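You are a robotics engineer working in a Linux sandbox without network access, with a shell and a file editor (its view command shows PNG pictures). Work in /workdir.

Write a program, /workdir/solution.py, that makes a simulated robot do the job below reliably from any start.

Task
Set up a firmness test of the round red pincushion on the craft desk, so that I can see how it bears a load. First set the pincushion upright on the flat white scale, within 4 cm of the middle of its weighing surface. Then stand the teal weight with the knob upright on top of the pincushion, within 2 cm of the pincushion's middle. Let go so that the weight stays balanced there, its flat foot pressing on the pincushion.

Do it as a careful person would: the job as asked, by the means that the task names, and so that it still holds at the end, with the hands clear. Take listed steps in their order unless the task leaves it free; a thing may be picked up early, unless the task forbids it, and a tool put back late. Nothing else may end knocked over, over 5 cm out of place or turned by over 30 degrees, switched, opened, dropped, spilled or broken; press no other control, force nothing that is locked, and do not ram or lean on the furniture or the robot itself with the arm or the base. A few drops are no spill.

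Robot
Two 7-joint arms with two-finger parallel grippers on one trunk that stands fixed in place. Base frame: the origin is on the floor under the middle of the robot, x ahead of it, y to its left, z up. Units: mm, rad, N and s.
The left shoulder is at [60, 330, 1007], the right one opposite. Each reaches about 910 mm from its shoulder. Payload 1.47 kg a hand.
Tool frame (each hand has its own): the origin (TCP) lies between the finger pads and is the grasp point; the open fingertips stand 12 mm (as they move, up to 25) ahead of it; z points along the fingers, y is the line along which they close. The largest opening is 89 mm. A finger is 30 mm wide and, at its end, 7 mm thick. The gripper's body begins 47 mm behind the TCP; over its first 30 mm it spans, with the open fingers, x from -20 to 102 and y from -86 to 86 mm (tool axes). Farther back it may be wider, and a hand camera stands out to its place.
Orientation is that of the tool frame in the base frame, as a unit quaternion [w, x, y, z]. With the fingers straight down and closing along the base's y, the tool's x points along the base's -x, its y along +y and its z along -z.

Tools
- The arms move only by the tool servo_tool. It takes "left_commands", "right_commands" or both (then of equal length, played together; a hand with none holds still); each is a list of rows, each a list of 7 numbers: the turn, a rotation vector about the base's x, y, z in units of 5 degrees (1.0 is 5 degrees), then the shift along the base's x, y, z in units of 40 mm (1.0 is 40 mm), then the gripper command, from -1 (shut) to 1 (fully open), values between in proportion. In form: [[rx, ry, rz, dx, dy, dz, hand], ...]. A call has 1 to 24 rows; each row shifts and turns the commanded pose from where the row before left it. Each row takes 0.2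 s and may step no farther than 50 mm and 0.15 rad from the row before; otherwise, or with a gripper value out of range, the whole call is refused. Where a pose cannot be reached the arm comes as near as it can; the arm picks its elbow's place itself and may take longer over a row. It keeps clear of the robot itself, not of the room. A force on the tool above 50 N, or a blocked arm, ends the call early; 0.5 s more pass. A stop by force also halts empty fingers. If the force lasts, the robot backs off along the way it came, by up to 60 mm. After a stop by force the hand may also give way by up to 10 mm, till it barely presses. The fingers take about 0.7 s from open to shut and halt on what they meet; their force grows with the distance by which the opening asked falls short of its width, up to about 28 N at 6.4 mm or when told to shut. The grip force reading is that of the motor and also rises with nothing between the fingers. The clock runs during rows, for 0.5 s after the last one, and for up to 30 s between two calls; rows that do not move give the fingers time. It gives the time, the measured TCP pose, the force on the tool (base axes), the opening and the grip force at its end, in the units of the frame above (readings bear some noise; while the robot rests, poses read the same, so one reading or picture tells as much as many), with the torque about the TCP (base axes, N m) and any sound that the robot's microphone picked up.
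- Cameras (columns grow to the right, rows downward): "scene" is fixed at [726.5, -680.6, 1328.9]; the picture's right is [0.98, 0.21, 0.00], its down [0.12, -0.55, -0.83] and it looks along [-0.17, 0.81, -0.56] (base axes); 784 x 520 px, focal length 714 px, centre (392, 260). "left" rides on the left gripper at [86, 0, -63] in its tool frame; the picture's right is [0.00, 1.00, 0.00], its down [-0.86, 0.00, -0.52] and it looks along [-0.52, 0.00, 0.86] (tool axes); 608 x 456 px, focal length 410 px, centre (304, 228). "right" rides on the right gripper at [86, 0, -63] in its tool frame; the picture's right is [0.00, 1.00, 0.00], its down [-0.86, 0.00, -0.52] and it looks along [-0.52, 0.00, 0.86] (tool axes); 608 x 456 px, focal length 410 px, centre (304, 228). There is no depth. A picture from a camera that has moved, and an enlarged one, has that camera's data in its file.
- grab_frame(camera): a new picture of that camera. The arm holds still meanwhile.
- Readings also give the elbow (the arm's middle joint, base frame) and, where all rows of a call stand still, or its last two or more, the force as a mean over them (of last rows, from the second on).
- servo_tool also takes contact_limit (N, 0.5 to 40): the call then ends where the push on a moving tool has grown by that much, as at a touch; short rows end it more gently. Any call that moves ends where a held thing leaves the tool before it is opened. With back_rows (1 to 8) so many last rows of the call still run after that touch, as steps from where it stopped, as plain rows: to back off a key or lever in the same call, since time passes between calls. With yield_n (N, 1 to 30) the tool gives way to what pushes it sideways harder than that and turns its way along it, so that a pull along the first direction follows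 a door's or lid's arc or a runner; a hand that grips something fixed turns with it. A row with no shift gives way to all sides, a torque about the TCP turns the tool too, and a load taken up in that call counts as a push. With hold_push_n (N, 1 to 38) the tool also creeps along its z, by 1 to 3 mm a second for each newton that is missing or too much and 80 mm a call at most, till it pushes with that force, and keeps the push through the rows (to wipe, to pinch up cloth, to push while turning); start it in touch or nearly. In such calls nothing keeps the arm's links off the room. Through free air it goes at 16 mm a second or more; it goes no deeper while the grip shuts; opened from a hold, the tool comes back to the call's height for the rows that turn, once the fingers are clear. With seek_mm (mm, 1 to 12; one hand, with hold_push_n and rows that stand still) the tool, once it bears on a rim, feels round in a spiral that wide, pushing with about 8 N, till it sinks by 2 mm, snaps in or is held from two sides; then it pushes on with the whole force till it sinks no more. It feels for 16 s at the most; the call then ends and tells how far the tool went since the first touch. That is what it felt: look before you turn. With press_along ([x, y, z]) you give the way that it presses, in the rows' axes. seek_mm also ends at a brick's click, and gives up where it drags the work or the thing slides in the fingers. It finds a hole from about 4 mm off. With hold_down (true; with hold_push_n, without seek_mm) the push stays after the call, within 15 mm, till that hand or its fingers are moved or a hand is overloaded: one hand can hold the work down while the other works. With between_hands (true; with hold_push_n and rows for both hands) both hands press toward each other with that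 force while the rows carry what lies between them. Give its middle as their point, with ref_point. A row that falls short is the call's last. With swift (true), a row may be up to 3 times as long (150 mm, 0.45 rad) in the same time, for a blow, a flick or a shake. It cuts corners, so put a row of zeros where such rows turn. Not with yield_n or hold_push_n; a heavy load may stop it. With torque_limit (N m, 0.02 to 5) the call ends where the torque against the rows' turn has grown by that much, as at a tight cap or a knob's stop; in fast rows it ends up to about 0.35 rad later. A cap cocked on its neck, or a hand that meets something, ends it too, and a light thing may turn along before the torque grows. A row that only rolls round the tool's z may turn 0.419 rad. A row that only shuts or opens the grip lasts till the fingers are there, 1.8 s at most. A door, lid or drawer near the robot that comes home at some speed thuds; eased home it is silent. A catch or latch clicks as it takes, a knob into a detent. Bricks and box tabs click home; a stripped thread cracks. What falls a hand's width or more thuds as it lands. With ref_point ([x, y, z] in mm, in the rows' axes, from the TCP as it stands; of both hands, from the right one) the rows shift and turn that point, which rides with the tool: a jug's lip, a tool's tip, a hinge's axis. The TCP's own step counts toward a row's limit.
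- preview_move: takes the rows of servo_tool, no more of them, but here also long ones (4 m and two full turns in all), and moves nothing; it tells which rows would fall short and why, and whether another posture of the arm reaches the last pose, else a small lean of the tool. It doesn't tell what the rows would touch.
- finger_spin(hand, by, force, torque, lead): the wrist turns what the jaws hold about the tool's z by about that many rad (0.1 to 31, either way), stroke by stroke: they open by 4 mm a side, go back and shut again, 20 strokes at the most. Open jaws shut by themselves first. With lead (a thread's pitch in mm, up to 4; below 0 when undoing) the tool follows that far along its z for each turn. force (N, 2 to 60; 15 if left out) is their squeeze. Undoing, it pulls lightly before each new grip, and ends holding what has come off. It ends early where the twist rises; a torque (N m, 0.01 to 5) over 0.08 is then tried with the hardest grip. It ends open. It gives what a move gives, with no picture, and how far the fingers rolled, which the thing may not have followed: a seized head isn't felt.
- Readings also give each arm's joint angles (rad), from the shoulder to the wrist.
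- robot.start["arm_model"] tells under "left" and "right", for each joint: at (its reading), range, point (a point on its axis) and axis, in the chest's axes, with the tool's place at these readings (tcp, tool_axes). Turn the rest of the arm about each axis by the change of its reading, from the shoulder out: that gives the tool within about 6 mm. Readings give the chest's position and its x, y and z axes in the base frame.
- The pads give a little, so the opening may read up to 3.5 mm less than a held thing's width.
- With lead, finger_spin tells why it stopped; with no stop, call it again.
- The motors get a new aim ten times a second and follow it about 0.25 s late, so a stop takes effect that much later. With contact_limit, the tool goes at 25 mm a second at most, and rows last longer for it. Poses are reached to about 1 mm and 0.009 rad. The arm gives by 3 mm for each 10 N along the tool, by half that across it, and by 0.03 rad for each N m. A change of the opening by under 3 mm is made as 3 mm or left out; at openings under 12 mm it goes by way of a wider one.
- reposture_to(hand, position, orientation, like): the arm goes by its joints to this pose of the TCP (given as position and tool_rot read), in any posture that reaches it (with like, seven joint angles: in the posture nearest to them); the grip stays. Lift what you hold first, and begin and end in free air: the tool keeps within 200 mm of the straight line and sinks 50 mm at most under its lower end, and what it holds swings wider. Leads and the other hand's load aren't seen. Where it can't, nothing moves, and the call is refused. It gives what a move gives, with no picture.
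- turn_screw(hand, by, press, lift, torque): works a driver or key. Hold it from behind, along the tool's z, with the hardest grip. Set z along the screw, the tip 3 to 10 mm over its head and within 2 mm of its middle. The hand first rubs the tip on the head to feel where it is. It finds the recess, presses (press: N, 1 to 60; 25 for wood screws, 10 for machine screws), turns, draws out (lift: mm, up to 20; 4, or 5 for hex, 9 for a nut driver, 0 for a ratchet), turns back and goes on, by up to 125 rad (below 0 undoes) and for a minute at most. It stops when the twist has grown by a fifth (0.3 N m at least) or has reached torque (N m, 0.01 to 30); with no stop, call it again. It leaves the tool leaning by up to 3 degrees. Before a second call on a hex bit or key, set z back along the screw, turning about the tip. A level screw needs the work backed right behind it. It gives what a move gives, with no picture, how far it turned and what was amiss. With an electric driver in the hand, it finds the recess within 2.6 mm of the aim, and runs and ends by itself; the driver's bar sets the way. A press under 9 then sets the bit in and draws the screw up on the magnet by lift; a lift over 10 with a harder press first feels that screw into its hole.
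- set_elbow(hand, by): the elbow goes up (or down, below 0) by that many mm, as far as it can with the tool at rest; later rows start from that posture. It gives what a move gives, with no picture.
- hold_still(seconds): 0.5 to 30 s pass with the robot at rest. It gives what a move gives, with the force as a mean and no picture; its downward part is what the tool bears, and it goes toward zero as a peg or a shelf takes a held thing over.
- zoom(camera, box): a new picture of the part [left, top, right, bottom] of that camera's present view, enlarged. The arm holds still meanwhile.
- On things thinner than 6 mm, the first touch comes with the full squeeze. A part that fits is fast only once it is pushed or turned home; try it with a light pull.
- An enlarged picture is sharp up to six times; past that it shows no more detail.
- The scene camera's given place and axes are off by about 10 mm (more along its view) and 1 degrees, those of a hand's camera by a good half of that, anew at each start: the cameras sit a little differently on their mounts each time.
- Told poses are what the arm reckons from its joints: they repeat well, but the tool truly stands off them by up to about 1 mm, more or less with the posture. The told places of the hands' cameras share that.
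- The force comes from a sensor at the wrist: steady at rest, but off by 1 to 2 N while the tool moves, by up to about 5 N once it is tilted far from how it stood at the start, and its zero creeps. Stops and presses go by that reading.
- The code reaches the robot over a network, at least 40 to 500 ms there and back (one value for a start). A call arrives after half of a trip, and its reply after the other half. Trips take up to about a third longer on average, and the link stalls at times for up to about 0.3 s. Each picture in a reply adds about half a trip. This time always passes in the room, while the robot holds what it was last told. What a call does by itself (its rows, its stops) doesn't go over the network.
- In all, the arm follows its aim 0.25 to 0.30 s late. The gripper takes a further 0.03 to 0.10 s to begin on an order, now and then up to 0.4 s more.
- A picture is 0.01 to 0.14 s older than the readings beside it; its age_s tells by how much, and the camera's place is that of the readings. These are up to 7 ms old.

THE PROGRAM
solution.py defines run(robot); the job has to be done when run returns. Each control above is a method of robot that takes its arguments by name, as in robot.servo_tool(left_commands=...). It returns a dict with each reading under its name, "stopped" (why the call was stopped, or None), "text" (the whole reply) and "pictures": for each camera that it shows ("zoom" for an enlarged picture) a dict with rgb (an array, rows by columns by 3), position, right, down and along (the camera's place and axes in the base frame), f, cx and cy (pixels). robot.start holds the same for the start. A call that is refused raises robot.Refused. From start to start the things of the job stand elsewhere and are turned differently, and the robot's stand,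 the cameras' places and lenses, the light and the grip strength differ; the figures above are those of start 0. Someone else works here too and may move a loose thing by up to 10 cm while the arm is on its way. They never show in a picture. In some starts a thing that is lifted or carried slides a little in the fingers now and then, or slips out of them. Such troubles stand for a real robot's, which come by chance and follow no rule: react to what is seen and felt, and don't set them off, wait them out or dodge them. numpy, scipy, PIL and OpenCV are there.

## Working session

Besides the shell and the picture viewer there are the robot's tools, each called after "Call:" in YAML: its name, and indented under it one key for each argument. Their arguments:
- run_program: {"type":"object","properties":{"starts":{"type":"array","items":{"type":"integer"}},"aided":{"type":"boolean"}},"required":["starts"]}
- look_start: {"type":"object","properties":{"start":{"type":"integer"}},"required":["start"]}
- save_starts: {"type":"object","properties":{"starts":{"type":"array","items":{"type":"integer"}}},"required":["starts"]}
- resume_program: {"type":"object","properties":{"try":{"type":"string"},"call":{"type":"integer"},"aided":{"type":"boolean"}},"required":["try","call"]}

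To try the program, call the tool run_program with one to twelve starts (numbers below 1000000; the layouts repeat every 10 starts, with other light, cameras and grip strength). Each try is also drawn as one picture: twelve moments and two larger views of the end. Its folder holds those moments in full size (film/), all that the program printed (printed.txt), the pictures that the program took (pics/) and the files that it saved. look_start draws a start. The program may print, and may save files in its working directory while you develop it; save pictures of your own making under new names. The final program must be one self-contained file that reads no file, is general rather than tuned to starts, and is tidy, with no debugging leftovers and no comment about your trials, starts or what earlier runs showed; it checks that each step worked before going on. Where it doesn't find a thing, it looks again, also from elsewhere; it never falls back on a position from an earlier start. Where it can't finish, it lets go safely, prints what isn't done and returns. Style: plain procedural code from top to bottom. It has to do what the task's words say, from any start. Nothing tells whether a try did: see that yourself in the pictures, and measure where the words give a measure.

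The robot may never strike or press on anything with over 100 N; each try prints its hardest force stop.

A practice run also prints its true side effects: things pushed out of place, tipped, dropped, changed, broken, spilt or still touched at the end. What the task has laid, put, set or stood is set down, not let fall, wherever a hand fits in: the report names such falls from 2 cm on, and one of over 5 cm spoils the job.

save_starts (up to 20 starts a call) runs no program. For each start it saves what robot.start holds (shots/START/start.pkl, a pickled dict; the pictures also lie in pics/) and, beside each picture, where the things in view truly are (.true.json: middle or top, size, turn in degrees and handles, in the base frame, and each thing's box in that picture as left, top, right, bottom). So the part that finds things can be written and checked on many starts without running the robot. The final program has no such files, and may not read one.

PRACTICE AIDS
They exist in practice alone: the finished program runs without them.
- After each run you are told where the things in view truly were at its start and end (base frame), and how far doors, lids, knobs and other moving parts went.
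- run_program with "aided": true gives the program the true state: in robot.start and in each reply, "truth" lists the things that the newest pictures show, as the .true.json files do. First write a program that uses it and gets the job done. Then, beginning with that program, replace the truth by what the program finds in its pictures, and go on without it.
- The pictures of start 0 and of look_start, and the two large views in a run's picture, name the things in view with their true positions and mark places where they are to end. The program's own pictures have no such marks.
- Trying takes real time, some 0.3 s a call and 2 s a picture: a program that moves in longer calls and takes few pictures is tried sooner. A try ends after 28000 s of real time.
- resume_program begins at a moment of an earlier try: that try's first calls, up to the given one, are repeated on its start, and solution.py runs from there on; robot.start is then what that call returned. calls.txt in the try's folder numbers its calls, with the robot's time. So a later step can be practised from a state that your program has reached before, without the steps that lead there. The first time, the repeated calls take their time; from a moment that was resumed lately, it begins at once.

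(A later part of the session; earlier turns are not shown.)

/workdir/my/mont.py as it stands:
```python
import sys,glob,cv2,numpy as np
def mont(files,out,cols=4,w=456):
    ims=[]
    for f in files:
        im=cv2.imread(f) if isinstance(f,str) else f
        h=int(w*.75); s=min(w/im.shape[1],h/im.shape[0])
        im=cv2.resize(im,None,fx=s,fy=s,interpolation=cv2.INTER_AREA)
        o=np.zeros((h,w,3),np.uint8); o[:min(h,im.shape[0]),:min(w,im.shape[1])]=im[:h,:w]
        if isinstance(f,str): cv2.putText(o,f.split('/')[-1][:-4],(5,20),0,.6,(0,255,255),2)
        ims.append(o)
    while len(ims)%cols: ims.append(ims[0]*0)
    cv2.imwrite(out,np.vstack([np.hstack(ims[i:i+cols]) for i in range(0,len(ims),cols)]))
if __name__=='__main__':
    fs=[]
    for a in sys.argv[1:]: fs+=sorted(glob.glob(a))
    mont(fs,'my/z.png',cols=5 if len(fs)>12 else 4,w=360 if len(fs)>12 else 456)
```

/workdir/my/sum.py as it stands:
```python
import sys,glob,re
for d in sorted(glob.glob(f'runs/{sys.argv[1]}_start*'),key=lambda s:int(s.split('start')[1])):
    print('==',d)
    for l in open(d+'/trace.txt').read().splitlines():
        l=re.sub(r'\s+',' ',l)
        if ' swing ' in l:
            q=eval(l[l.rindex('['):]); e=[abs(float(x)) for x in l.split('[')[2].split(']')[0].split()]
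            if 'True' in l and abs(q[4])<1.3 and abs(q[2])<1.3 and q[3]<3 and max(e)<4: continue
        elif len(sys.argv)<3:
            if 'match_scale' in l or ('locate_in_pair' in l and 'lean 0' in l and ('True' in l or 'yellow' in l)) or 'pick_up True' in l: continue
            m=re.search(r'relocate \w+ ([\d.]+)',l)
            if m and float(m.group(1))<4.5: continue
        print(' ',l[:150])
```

Call:
run_program:
  starts: [20,21,22,23,24,25,26,27,28,29]

```text
start 20: the program ran to its end; ended at 123 s after 81 calls; force stops 0; side effects: none; picture: runs/008_start20/film.png
truly, at the start (base frame, mm): pincushion middle [852.0, -33.0, 784.0], turned -71.0 degrees; yarn scale pan top [700.0, 115.0, 778.0], turned 180.0 degrees; pattern weight middle [618.0, -213.0, 779.0], turned 168.0 degrees; yarn scale tare button middle [645.0, 219.0, 779.0], slid to -0.0 (shut 0.0, open 2.0); yarn scale middle [700.0, 133.0, 769.0], turned 180.0 degrees; pattern weight middle [700.0, -237.0, 779.0], turned 0.0 degrees
truly, at the end (base frame, mm): pincushion middle [702.0, 114.0, 802.0], turned -57.0 degrees; pattern weight middle [703.0, 113.0, 845.0], turned -175.0 degrees; yarn scale tare button middle [645.0, 219.0, 779.0], slid to -0.0 (shut 0.0, open 2.0)
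truly, parts that move: yarn scale tare button slides from 0 (shut) to 2 (open) mm: -0 at the start, -0 to -0 on the way, -0 at the end
The teal weight is no longer where it was; looking again.
Done: the pincushion stands on the scale, and the teal weight on the pincushion.

start 21: the program ran to its end; ended at 127 s after 76 calls; force stops 0; side effects: none; picture: runs/008_start21/film.png
truly, at the start (base frame, mm): pincushion middle [867.0, -17.0, 784.0], turned 11.0 degrees; yarn scale pan top [700.0, 295.0, 778.0], turned 180.0 degrees; pattern weight middle [633.0, 153.0, 779.0], turned -106.0 degrees; yarn scale tare button middle [645.0, 399.0, 779.0], slid to -0.0 (shut 0.0, open 2.0); pattern weight middle [700.0, -57.0, 779.0], turned 0.0 degrees; yarn scale middle [700.0, 313.0, 769.0], turned 180.0 degrees
truly, at the end (base frame, mm): pincushion middle [701.0, 297.0, 802.0], turned 83.0 degrees; yarn scale pan top [700.0, 295.0, 778.0], turned -180.0 degrees; pattern weight middle [701.0, 297.0, 845.0], turned -91.0 degrees; yarn scale tare button middle [645.0, 399.0, 779.0], slid to -0.0 (shut 0.0, open 2.0)
truly, parts that move: yarn scale tare button slides from 0 (shut) to 2 (open) mm: -0 at the start, -0 to -0 on the way, -0 at the end
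Done: the pincushion stands on the scale, and the teal weight on the pincushion.

start 22: the program ran to its end; ended at 87 s after 60 calls; force stops 0; side effects: none; picture: runs/008_start22/film.png
truly, at the start (base frame, mm): pincushion middle [868.0, -145.0, 784.0], turned -10.0 degrees; yarn scale pan top [630.0, 132.0, 778.0], turned -180.0 degrees; pattern weight middle [601.0, -18.0, 779.0], turned -166.0 degrees; yarn scale tare button middle [575.0, 236.0, 779.0], slid to -0.0 (shut 0.0, open 2.0); pattern weight middle [630.0, -220.0, 779.0], turned 0.0 degrees; yarn scale middle [630.0, 150.0, 769.0], turned -180.0 degrees
truly, at the end (base frame, mm): pincushion middle [633.0, 135.0, 802.0], turned 17.0 degrees; yarn scale pan top [630.0, 132.0, 778.0], turned -180.0 degrees; pattern weight middle [634.0, 136.0, 845.0], turned -151.0 degrees; yarn scale tare button middle [575.0, 236.0, 779.0], slid to -0.0 (shut 0.0, open 2.0); pattern weight middle [630.0, -220.0, 779.0], turned 0.0 degrees; yarn scale middle [630.0, 150.0, 769.0], turned -180.0 degrees
truly, parts that move: yarn scale tare button slides from 0 (shut) to 2 (open) mm: -0 at the start, -0 to -0 on the way, -0 at the end
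Done: the pincushion stands on the scale, and the teal weight on the pincushion.

start 23: the program ran to its end; ended at 89 s after 59 calls; force stops 0; side effects: none; picture: runs/008_start23/film.png
truly, at the start (base frame, mm): pincushion middle [805.0, -59.0, 784.0], turned 144.0 degrees; yarn scale pan top [700.0, 136.0, 778.0], turned -180.0 degrees; pattern weight middle [678.0, -306.0, 779.0], turned 64.0 degrees; yarn scale tare button middle [645.0, 240.0, 779.0], slid to -0.0 (shut 0.0, open 2.0); yarn scale middle [700.0, 154.0, 769.0], turned -180.0 degrees; pattern weight middle [700.0, -216.0, 779.0], turned 0.0 degrees
truly, at the end (base frame, mm): pincushion middle [695.0, 139.0, 802.0], turned 160.0 degrees; yarn scale pan top [700.0, 136.0, 778.0], turned -180.0 degrees; pattern weight middle [696.0, 141.0, 845.0], turned 102.0 degrees; yarn scale tare button middle [645.0, 240.0, 779.0], slid to -0.0 (shut 0.0, open 2.0)
truly, parts that move: yarn scale tare button slides from 0 (shut) to 2 (open) mm: -0 at the start, -0 to -0 on the way, -0 at the end
Done: the pincushion stands on the scale, and the teal weight on the pincushion.

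start 24: the program ran to its end; ended at 138 s after 78 calls; force stops 0; side effects: none; picture: runs/008_start24/film.png
truly, at the start (base frame, mm): pincushion middle [556.0, 737.0, 784.0], turned -38.0 degrees; yarn scale pan top [452.0, 638.0, 778.0], turned -135.0 degrees; pattern weight middle [501.0, 325.0, 779.0], turned 146.0 degrees; yarn scale middle [439.0, 651.0, 769.0], turned -135.0 degrees; yarn scale tare button middle [340.0, 673.0, 779.0], slid to -0.0 (shut 0.0, open 2.0); pattern weight middle [701.0, 389.0, 779.0], turned 45.0 degrees
truly, at the end (base frame, mm): pincushion middle [454.0, 644.0, 802.0], turned -38.0 degrees; pattern weight middle [454.0, 644.0, 845.0], turned -173.0 degrees
truly, parts that move: yarn scale tare button slides from 0 (shut) to 2 (open) mm: -0 at the start, -0 to -0 on the way, -0 at the end
The teal weight could not be set down there; putting it back.
Done: the pincushion stands on the scale, and the teal weight on the pincushion.

start 25: the program ran to its end; ended at 93 s after 64 calls; force stops 0; side effects: none; picture: runs/008_start25/film.png
truly, at the start (base frame, mm): pincushion middle [805.0, -96.0, 784.0], turned 111.0 degrees; yarn scale pan top [844.0, 82.0, 778.0], turned -180.0 degrees; pattern weight middle [667.0, -269.0, 779.0], turned -148.0 degrees; yarn scale tare button middle [789.0, 186.0, 779.0], slid to -0.0 (shut 0.0, open 2.0)
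truly, at the end (base frame, mm): pincushion middle [846.0, 81.0, 802.0], turned 122.0 degrees; yarn scale pan top [844.0, 82.0, 778.0], turned -180.0 degrees; pattern weight middle [848.0, 80.0, 845.0], turned -122.0 degrees
truly, parts that move: yarn scale tare button slides from 0 (shut) to 2 (open) mm: -0 at the start, -0 to -0 on the way, -0 at the end; pin tin lid turns from 0 (shut) to 105 (open) degrees: -0 at the start, -0 to -0 on the way, -0 at the end
Done: the pincushion stands on the scale, and the teal weight on the pincushion.

start 26: the program ran to its end; ended at 230 s after 143 calls; force stops 0; side effects: none; picture: runs/008_start26/film.png
truly, at the start (base frame, mm): pincushion middle [841.0, -79.0, 784.0], turned 115.0 degrees; yarn scale pan top [824.0, 132.0, 778.0], turned 180.0 degrees; pattern weight middle [770.0, -298.0, 779.0], turned 138.0 degrees; pattern weight middle [824.0, -220.0, 779.0], turned 0.0 degrees; yarn scale tare button middle [769.0, 236.0, 779.0], slid to -0.0 (shut 0.0, open 2.0); yarn scale middle [824.0, 150.0, 769.0], turned 180.0 degrees
truly, at the end (base frame, mm): pincushion middle [822.0, 131.0, 802.0], turned 137.0 degrees; yarn scale pan top [824.0, 132.0, 778.0], turned -180.0 degrees; pattern weight middle [822.0, 130.0, 845.0], turned 173.0 degrees
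truly, parts that move: yarn scale tare button slides from 0 (shut) to 2 (open) mm: -0 at the start, -0 to -0 on the way, -0 at the end
The pincushion is no longer where it was; looking again.
The teal weight slipped out of the hand; looking for it.
The teal weight slipped out of the hand; looking for it.
Done: the pincushion stands on the scale, and the teal weight on the pincushion.

start 27: the program ran to its end; ended at 100 s after 60 calls; force stops 0; side effects: none; picture: runs/008_start27/film.png
truly, at the start (base frame, mm): pincushion middle [764.0, -108.0, 784.0], turned 48.0 degrees; yarn scale pan top [750.0, 54.0, 778.0], turned -180.0 degrees; pattern weight middle [667.0, -200.0, 779.0], turned 163.0 degrees; yarn scale tare button middle [695.0, 158.0, 779.0], slid to -0.0 (shut 0.0, open 2.0)
truly, at the end (base frame, mm): pincushion middle [746.0, 54.0, 802.0], turned 29.0 degrees; pattern weight middle [746.0, 54.0, 845.0], turned -179.0 degrees
truly, parts that move: yarn scale tare button slides from 0 (shut) to 2 (open) mm: -0 at the start, -0 to -0 on the way, -0 at the end
Done: the pincushion stands on the scale, and the teal weight on the pincushion.

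start 28: the program ran to its end; ended at 97 s after 78 calls; force stops 0; side effects: none; picture: runs/008_start28/film.png
truly, at the start (base frame, mm): pincushion middle [813.0, 66.0, 784.0], turned 149.0 degrees; yarn scale pan top [700.0, 223.0, 778.0], turned 180.0 degrees; pattern weight middle [707.0, -44.0, 779.0], turned -92.0 degrees; yarn scale tare button middle [645.0, 327.0, 779.0], slid to -0.0 (shut 0.0, open 2.0); yarn scale middle [700.0, 241.0, 769.0], turned 180.0 degrees
truly, at the end (base frame, mm): pincushion middle [701.0, 222.0, 802.0], turned -166.0 degrees; pattern weight middle [703.0, 221.0, 845.0], turned -77.0 degrees; yarn scale tare button middle [645.0, 327.0, 779.0], slid to -0.0 (shut 0.0, open 2.0)
truly, parts that move: yarn scale tare button slides from 0 (shut) to 2 (open) mm: -0 at the start, -0 to -0 on the way, -0 at the end; pin tin lid turns from 0 (shut) to 105 (open) degrees: -0 at the start, -0 to -0 on the way, -0 at the end
The pincushion is no longer where it was; looking again.
Done: the pincushion stands on the scale, and the teal weight on the pincushion.

start 29: the program ran to its end; ended at 110 s after 78 calls; force stops 0; side effects: none; picture: runs/008_start29/film.png
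truly, at the start (base frame, mm): pincushion middle [898.0, -147.0, 784.0], turned 146.0 degrees; yarn scale pan top [748.0, 82.0, 778.0], turned 180.0 degrees; pattern weight middle [732.0, -356.0, 779.0], turned 171.0 degrees; yarn scale tare button middle [693.0, 186.0, 779.0], slid to -0.0 (shut 0.0, open 2.0); pattern weight middle [748.0, -270.0, 779.0], turned 0.0 degrees; yarn scale middle [748.0, 100.0, 769.0], turned 180.0 degrees
truly, at the end (base frame, mm): pincushion middle [751.0, 83.0, 802.0], turned 165.0 degrees; yarn scale pan top [748.0, 82.0, 778.0], turned -180.0 degrees; pattern weight middle [752.0, 84.0, 845.0], turned -156.0 degrees
truly, parts that move: yarn scale tare button slides from 0 (shut) to 2 (open) mm: -0 at the start, -0 to -0 on the way, -0 at the end; pin tin lid turns from 0 (shut) to 105 (open) degrees: -0 at the start, -0 to -0 on the way, -0 at the end; bus tin lid turns from 0 (shut) to 105 (open) degrees: -0 at the start, -0 to -0 on the way, -0 at the end
The pincushion is no longer where it was; looking again.
Done: the pincushion stands on the scale, and the teal weight on the pincushion.
```

```bash
cd /workdir; python my/sum.py 008; echo; cat runs/008_start24/trace.txt | grep -v swing
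```

```text
== runs/008_start20
  [20s #13] first_feasible 9 plans #0 right tilt 50 merit 75 75 to [700. 112. 808.]
  [40s #23] set_down True [-0.5, 0.6, 2.5]
  [63s #40] first_feasible 18 plans #0 left tilt 30 merit 75 75 to [699. 114. 873.]
  [69s #44] relocate teal 92.4 [ 619. -122. 759.]
  [69s #44] pick_up False w 40.3 f 0.0
  [87s #60] first_feasible 20 plans #0 left tilt 30 merit 75 75 to [697. 115. 873.]
  [108s #71] set_down True [0.8, -0.6, 1.3]
== runs/008_start21
  [24s #14] first_feasible 2 plans #0 left tilt 60 merit 45 75 to [700. 297. 807.]
  [30s #17] move left [ 1. -0. 6.] None
  [30s #17] pick_up False w 88.7 f 0.3
  [32s #18] move left [-1. 1. -6.] None
  [53s #32] first_feasible 7 plans #0 left tilt 55 merit 57 75 to [700. 297. 807.]
  [74s #42] set_down True [-0.2, -0.2, 3.1]
  [92s #56] first_feasible 13 plans #0 left tilt 30 merit 75 75 to [696. 298. 872.]
  [112s #66] set_down True [0.0, -0.5, 3.0]
== runs/008_start22
  [18s #13] first_feasible 7 plans #0 right tilt 40 merit 75 75 to [630. 132. 807.]
  [39s #23] set_down True [0.3, 0.9, 1.8]
  [59s #40] first_feasible 21 plans #0 left tilt 30 merit 75 75 to [628. 135. 872.]
  [75s #50] set_down True [0.5, 0.9, 1.6]
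== runs/008_start23
  [20s #13] first_feasible 15 plans #0 right tilt 30 merit 75 75 to [695. 137. 807.]
  [38s #23] set_down True [-0.5, 1.0, 3.0]
  [55s #38] first_feasible 11 plans #0 right tilt 30 merit 75 75 to [693. 138. 872.]
  [66s #44] route [[ 603. -211. 0.]]
  [77s #49] set_down True [0.4, 0.3, 2.1]
== runs/008_start24
  [20s #11] first_feasible 11 plans #0 left tilt 30 merit 75 75 to [453. 642. 808.]
  [40s #21] set_down True [-0.2, 0.4, 2.6]
  [60s #35] first_feasible 11 plans #0 left tilt 30 merit 75 75 to [452. 642. 873.]
  [75s #42] move left [ 14. -96. -17.] None
  [81s #44] set_down True [0.1, -0.3, -0.6]
  [99s #58] first_feasible 11 plans #0 left tilt 30 merit 75 75 to [452. 643. 873.]
  [122s #68] set_down True [0.5, 0.3, 2.7]
== runs/008_start25
  [22s #14] first_feasible 5 plans #0 left tilt 55 merit 65 75 to [845. 82. 807.]
  [39s #24] set_down True [-0.3, -0.4, 2.3]
  [59s #42] first_feasible 8 plans #0 left tilt 50 merit 75 75 to [839. 81. 867.]
  [80s #53] set_down True [0.5, -0.1, 5.0]
== runs/008_start26
  [25s #13] first_feasible 0 plans none
  [28s #15] first_feasible 7 plans #0 right tilt 35 merit 75 75 to [742. -60. 790.]
  [45s #23] set_down True [0.1, 0.8, 2.8]
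  [64s #37] first_feasible 9 plans #0 left tilt 30 merit 75 75 to [820. 132. 808.]
  [71s #41] relocate red 61.4 [684. -45. 758.]
  [71s #41] pick_up False w 88.8 f 0.1
  [84s #54] first_feasible 9 plans #0 left tilt 30 merit 75 75 to [820. 132. 808.]
  [105s #64] set_down True [0.6, -0.5, 1.7]
  [126s #81] first_feasible 3 plans #0 right tilt 60 merit 75 62 to [812. 125. 869.]
  [137s #87] route [[ 728. -210. 0.]]
  [139s #88] move right [ -51. -299. -18.] stopped in row 5 (right hand): the held thing left the tool;
  [164s #105] first_feasible 3 plans #0 right tilt 60 merit 75 62 to [811. 125. 869.]
  [176s #111] route [[ 728. -209. 0.]]
  [181s #112] move right [ -7. -28. 1.] stopped in row 22 (right hand): the held thing left the tool
  [198s #123] first_feasible 11 plans #0 left tilt 30 merit 72 75 to [818. 132. 872.]
  [217s #133] set_down True [0.3, -0.1, 1.9]
== runs/008_start27
  [21s #13] first_feasible 16 plans #0 right tilt 30 merit 70 75 to [745. 52. 808.]
  [41s #23] set_down True [0.1, 0.3, 2.1]
  [63s #40] first_feasible 17 plans #0 left tilt 30 merit 75 75 to [742. 55. 873.]
  [84s #50] set_down True [0.6, -0.1, 2.3]
== runs/008_start28
  [17s #13] first_feasible 14 plans #0 left tilt 30 merit 75 75 to [700. 222. 808.]
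  [23s #17] relocate red 57.8 [759. 47. 757.]
  [23s #17] pick_up False w 88.8 f 0.2
  [33s #30] first_feasible 16 plans #0 left tilt 30 merit 70 75 to [700. 222. 808.]
  [50s #40] set_down True [0.2, 0.1, 3.3]
  [65s #57] first_feasible 16 plans #0 left tilt 30 merit 75 75 to [699. 222. 872.]
  [84s #68] set_down True [0.1, -0.2, 2.5]
== runs/008_start29
  [25s #15] first_feasible 5 plans #0 right tilt 40 merit 48 75 to [750. 82. 808.]
  [30s #19] relocate red 87.8 [ 814. -170. 758.]
  [30s #19] pick_up False w 88.8 f 0.1
  [41s #32] first_feasible 8 plans #0 right tilt 30 merit 75 75 to [750. 82. 808.]
  [59s #42] set_down True [0.5, 0.7, 2.1]
  [74s #57] first_feasible 8 plans #0 right tilt 30 merit 75 75 to [749. 82. 873.]
  [85s #63] route [[ 651. -266. 0.]]
  [96s #68] set_down True [0.0, 0.2, 2.5]

[0s #0] match_scale [435. 665. 799.] -45 in 0.89 out 0.93
[17s #8] locate_in_pair red True [556. 737. 759.] lean 0
[20s #10] match_scale [440. 655. 777.] -45 in 0.93 out 0.92
[20s #11] first_feasible 11 plans #0 left tilt 30 merit 75 75 to [453. 642. 808.]
[26s #15] relocate red 1.1 [555. 737. 760.]
[32s #17] pick_up True w 58.3 f 9.9
[40s #21] set_down True [-0.2, 0.4, 2.6]
[52s #28] locate_in_pair red True [454. 644. 776.] lean 0
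[54s #30] match_scale [440. 655. 777.] 135 in 0.77 out 0.94
[60s #34] locate_in_pair teal True [500. 325. 760.] lean 0
[60s #35] first_feasible 11 plans #0 left tilt 30 merit 75 75 to [452. 642. 873.]
[66s #39] relocate teal 1.0 [501. 326. 761.]
[72s #41] pick_up True w 19.6 f 27.8
[75s #42] move left [ 14. -96. -17.] None
[81s #44] set_down True [0.1, -0.3, -0.6]
[91s #51] locate_in_pair red True [454. 644. 777.] lean 0
[94s #53] match_scale [440. 650. 777.] 135 in 0.77 out 0.94
[99s #57] locate_in_pair teal True [501. 325. 759.] lean 0
[99s #58] first_feasible 11 plans #0 left tilt 30 merit 75 75 to [452. 643. 873.]
[106s #62] relocate teal 1.3 [501. 325. 761.]
[112s #64] pick_up True w 19.6 f 28.1
[116s #66] relocate red 1.2 [453. 644. 777.]
[122s #68] set_down True [0.5, 0.3, 2.7]
[132s #75] locate_in_pair red True [454. 644. 777.] lean 0
[132s #75] locate_in_pair teal True [454. 644. 826.] lean 0
[134s #77] match_scale [440. 655. 777.] 135 in 0.77 out 0.94
```

```bash
cd /workdir; python -c "
import pickle,numpy as np
L=pickle.load(open('runs/008_start24/log.pkl','rb'))
for i in (38,40,42,43,44):
    o=L[i][2]; print(i,len(L[i][1]['left_commands']),o['left_position'],o['left_joint angles'],o['left_elbow'],[l for l in o['text'].splitlines() if 'reach' in l or 'short' in l])
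print(L[35][2]['text'])
L=pickle.load(open('runs/008_start21/log.pkl','rb'))
for i in (15,16,17,18,19):
    o=L[i][2]; print(i,L[i][0],o['left_position'],o['left_joint angles'],o['left_elbow'],[l for l in o['text'].splitlines() if 'reach' in l or 'short' in l])
L=pickle.load(open('runs/008_start26/log.pkl','rb'))
for i in (110,111,112,113,114):
    o=L[i][2]; print(i,L[i][0],o['time_s'],o['right_position'],o['right_width'],o['right_joint angles'],o['stopped'],o.get('sound'))
print(L[112][2]['text'][-400:])
"; grep -v swing runs/008_start26/trace.txt | tail -14; python my/mont.py $(ls runs/008_start26/pics/*.png | tail -12)
```

```text
38 4 [470.2, 325.8, 856.4] [0.024, -0.178, -0.017, 2.861, -0.003, -0.063, -0.002] [60.1, 331.2, 1304.8] []
40 7 [497.8, 325.7, 808.7] [0.045, 0.099, -0.051, 2.768, -0.056, -0.25, 0.042] [141.1, 329.0, 1293.0] []
42 16 [476.7, 469.0, 833.2] [-0.257, 0.01, -0.187, 2.74, -0.504, -0.14, 0.375] [110.1, 352.9, 1299.1] ["left hand out of reach, approached as far as the arm can: row 10 (row 10: the arm can't take that pose from this posture; short by 3.0 mm and 0.0 rad)"]
43 10 [498.9, 325.8, 828.2] [0.063, 0.024, -0.082, 2.77, -0.11, -0.183, 0.086] [118.9, 331.0, 1299.0] []
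44 11 [498.1, 325.4, 808.5] [0.108, 0.103, -0.105, 2.77, -0.04, -0.26, 0.037] [142.1, 327.1, 1293.0] []
every row is in reach
15 reposture_to [778.4, 53.3, 948.3] [-0.251, 0.843, 0.707, 1.646, -0.372, -0.141, -0.269] [306.0, 357.8, 1172.0] []
16 servo_tool [777.6, 54.0, 854.0] [-0.192, 1.03, 0.627, 1.614, -0.4, -0.298, -0.316] [334.1, 352.1, 1120.9] []
17 servo_tool [830.5, 13.1, 822.9] [-0.028, 1.279, 0.627, 1.185, -0.384, -0.145, -0.363] [353.9, 307.0, 1049.9] []
18 servo_tool [777.9, 53.9, 854.3] [-0.168, 1.014, 0.599, 1.614, -0.386, -0.298, -0.304] [333.2, 346.2, 1124.9] []
19 servo_tool [777.9, 53.6, 948.7] [-0.237, 0.831, 0.688, 1.651, -0.365, -0.148, -0.255] [305.0, 355.3, 1174.9] []
110 servo_tool 174.1 [758.0, -299.2, 805.5] 39.9 [0.051, 0.859, -0.009, 1.93, -0.002, -0.689, 0.007] None None
111 servo_tool 175.9 [757.8, -299.2, 805.6] 20.1 [0.049, 0.857, -0.007, 1.932, -0.003, -0.689, 0.009] None None
112 servo_tool 181.3 [786.1, 21.4, 842.8] 0.0 [0.482, 1.023, 0.002, 1.426, 0.161, -0.36, -0.12] stopped in row 22 (right hand): the held thing left the tool; the commanded pose is now the measured one None
113 servo_tool 183.2 [786.0, 21.4, 842.4] 39.9 [0.482, 1.025, 0.0, 1.426, 0.161, -0.358, -0.12] None None
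114 servo_tool 185.2 [726.1, -5.0, 879.8] 39.9 [0.469, 0.759, 0.028, 1.81, 0.155, -0.478, -0.12] None None
right_grip_force: 21.5
right_joint angles: [0.482, 1.023, 0.002, 1.426, 0.161, -0.36, -0.12]
right_elbow: [306.0, -202.2, 1114.9]
right joints allow a turn about the tool's z of: [6.109, -6.109]
chest position: [-0.0, -0.0, 1007.1]
chest axes: [[1.0, 0.0, 0.0], [0.0, 1.0, 0.0], [0.0, 0.0, 1.0]]
stopped in row 22 (right hand): the held thing left the tool; the commanded pose is now the measured one
[176s #111] pick_up True w 20.1 f 28.0
[176s #111] route [[ 728. -209.    0.]]
[181s #112] move right [ -7. -28.   1.] stopped in row 22 (right hand): the held thing left the tool
[195s #120] locate_in_pair red True [821. 131. 776.] lean 0
[195s #120] locate_in_pair teal True [797.  -6. 762.] lean 0
[198s #122] match_scale [820. 150. 777.] 90 in 0.75 out 0.93
[198s #123] first_feasible 11 plans #0 left tilt 30 merit 72 75 to [818. 132. 872.]
[204s #127] relocate teal 2.0 [798.  -6. 760.]
[209s #129] pick_up True w 20.1 f 27.4
[212s #131] relocate red 0.7 [821. 131. 776.]
[217s #133] set_down True [0.3, -0.1, 1.9]
[225s #140] locate_in_pair red True [821. 131. 777.] lean 0
[225s #140] locate_in_pair teal True [821. 130. 825.] lean 0
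[227s #142] match_scale [820. 150. 777.] 90 in 0.75 out 0.94
```

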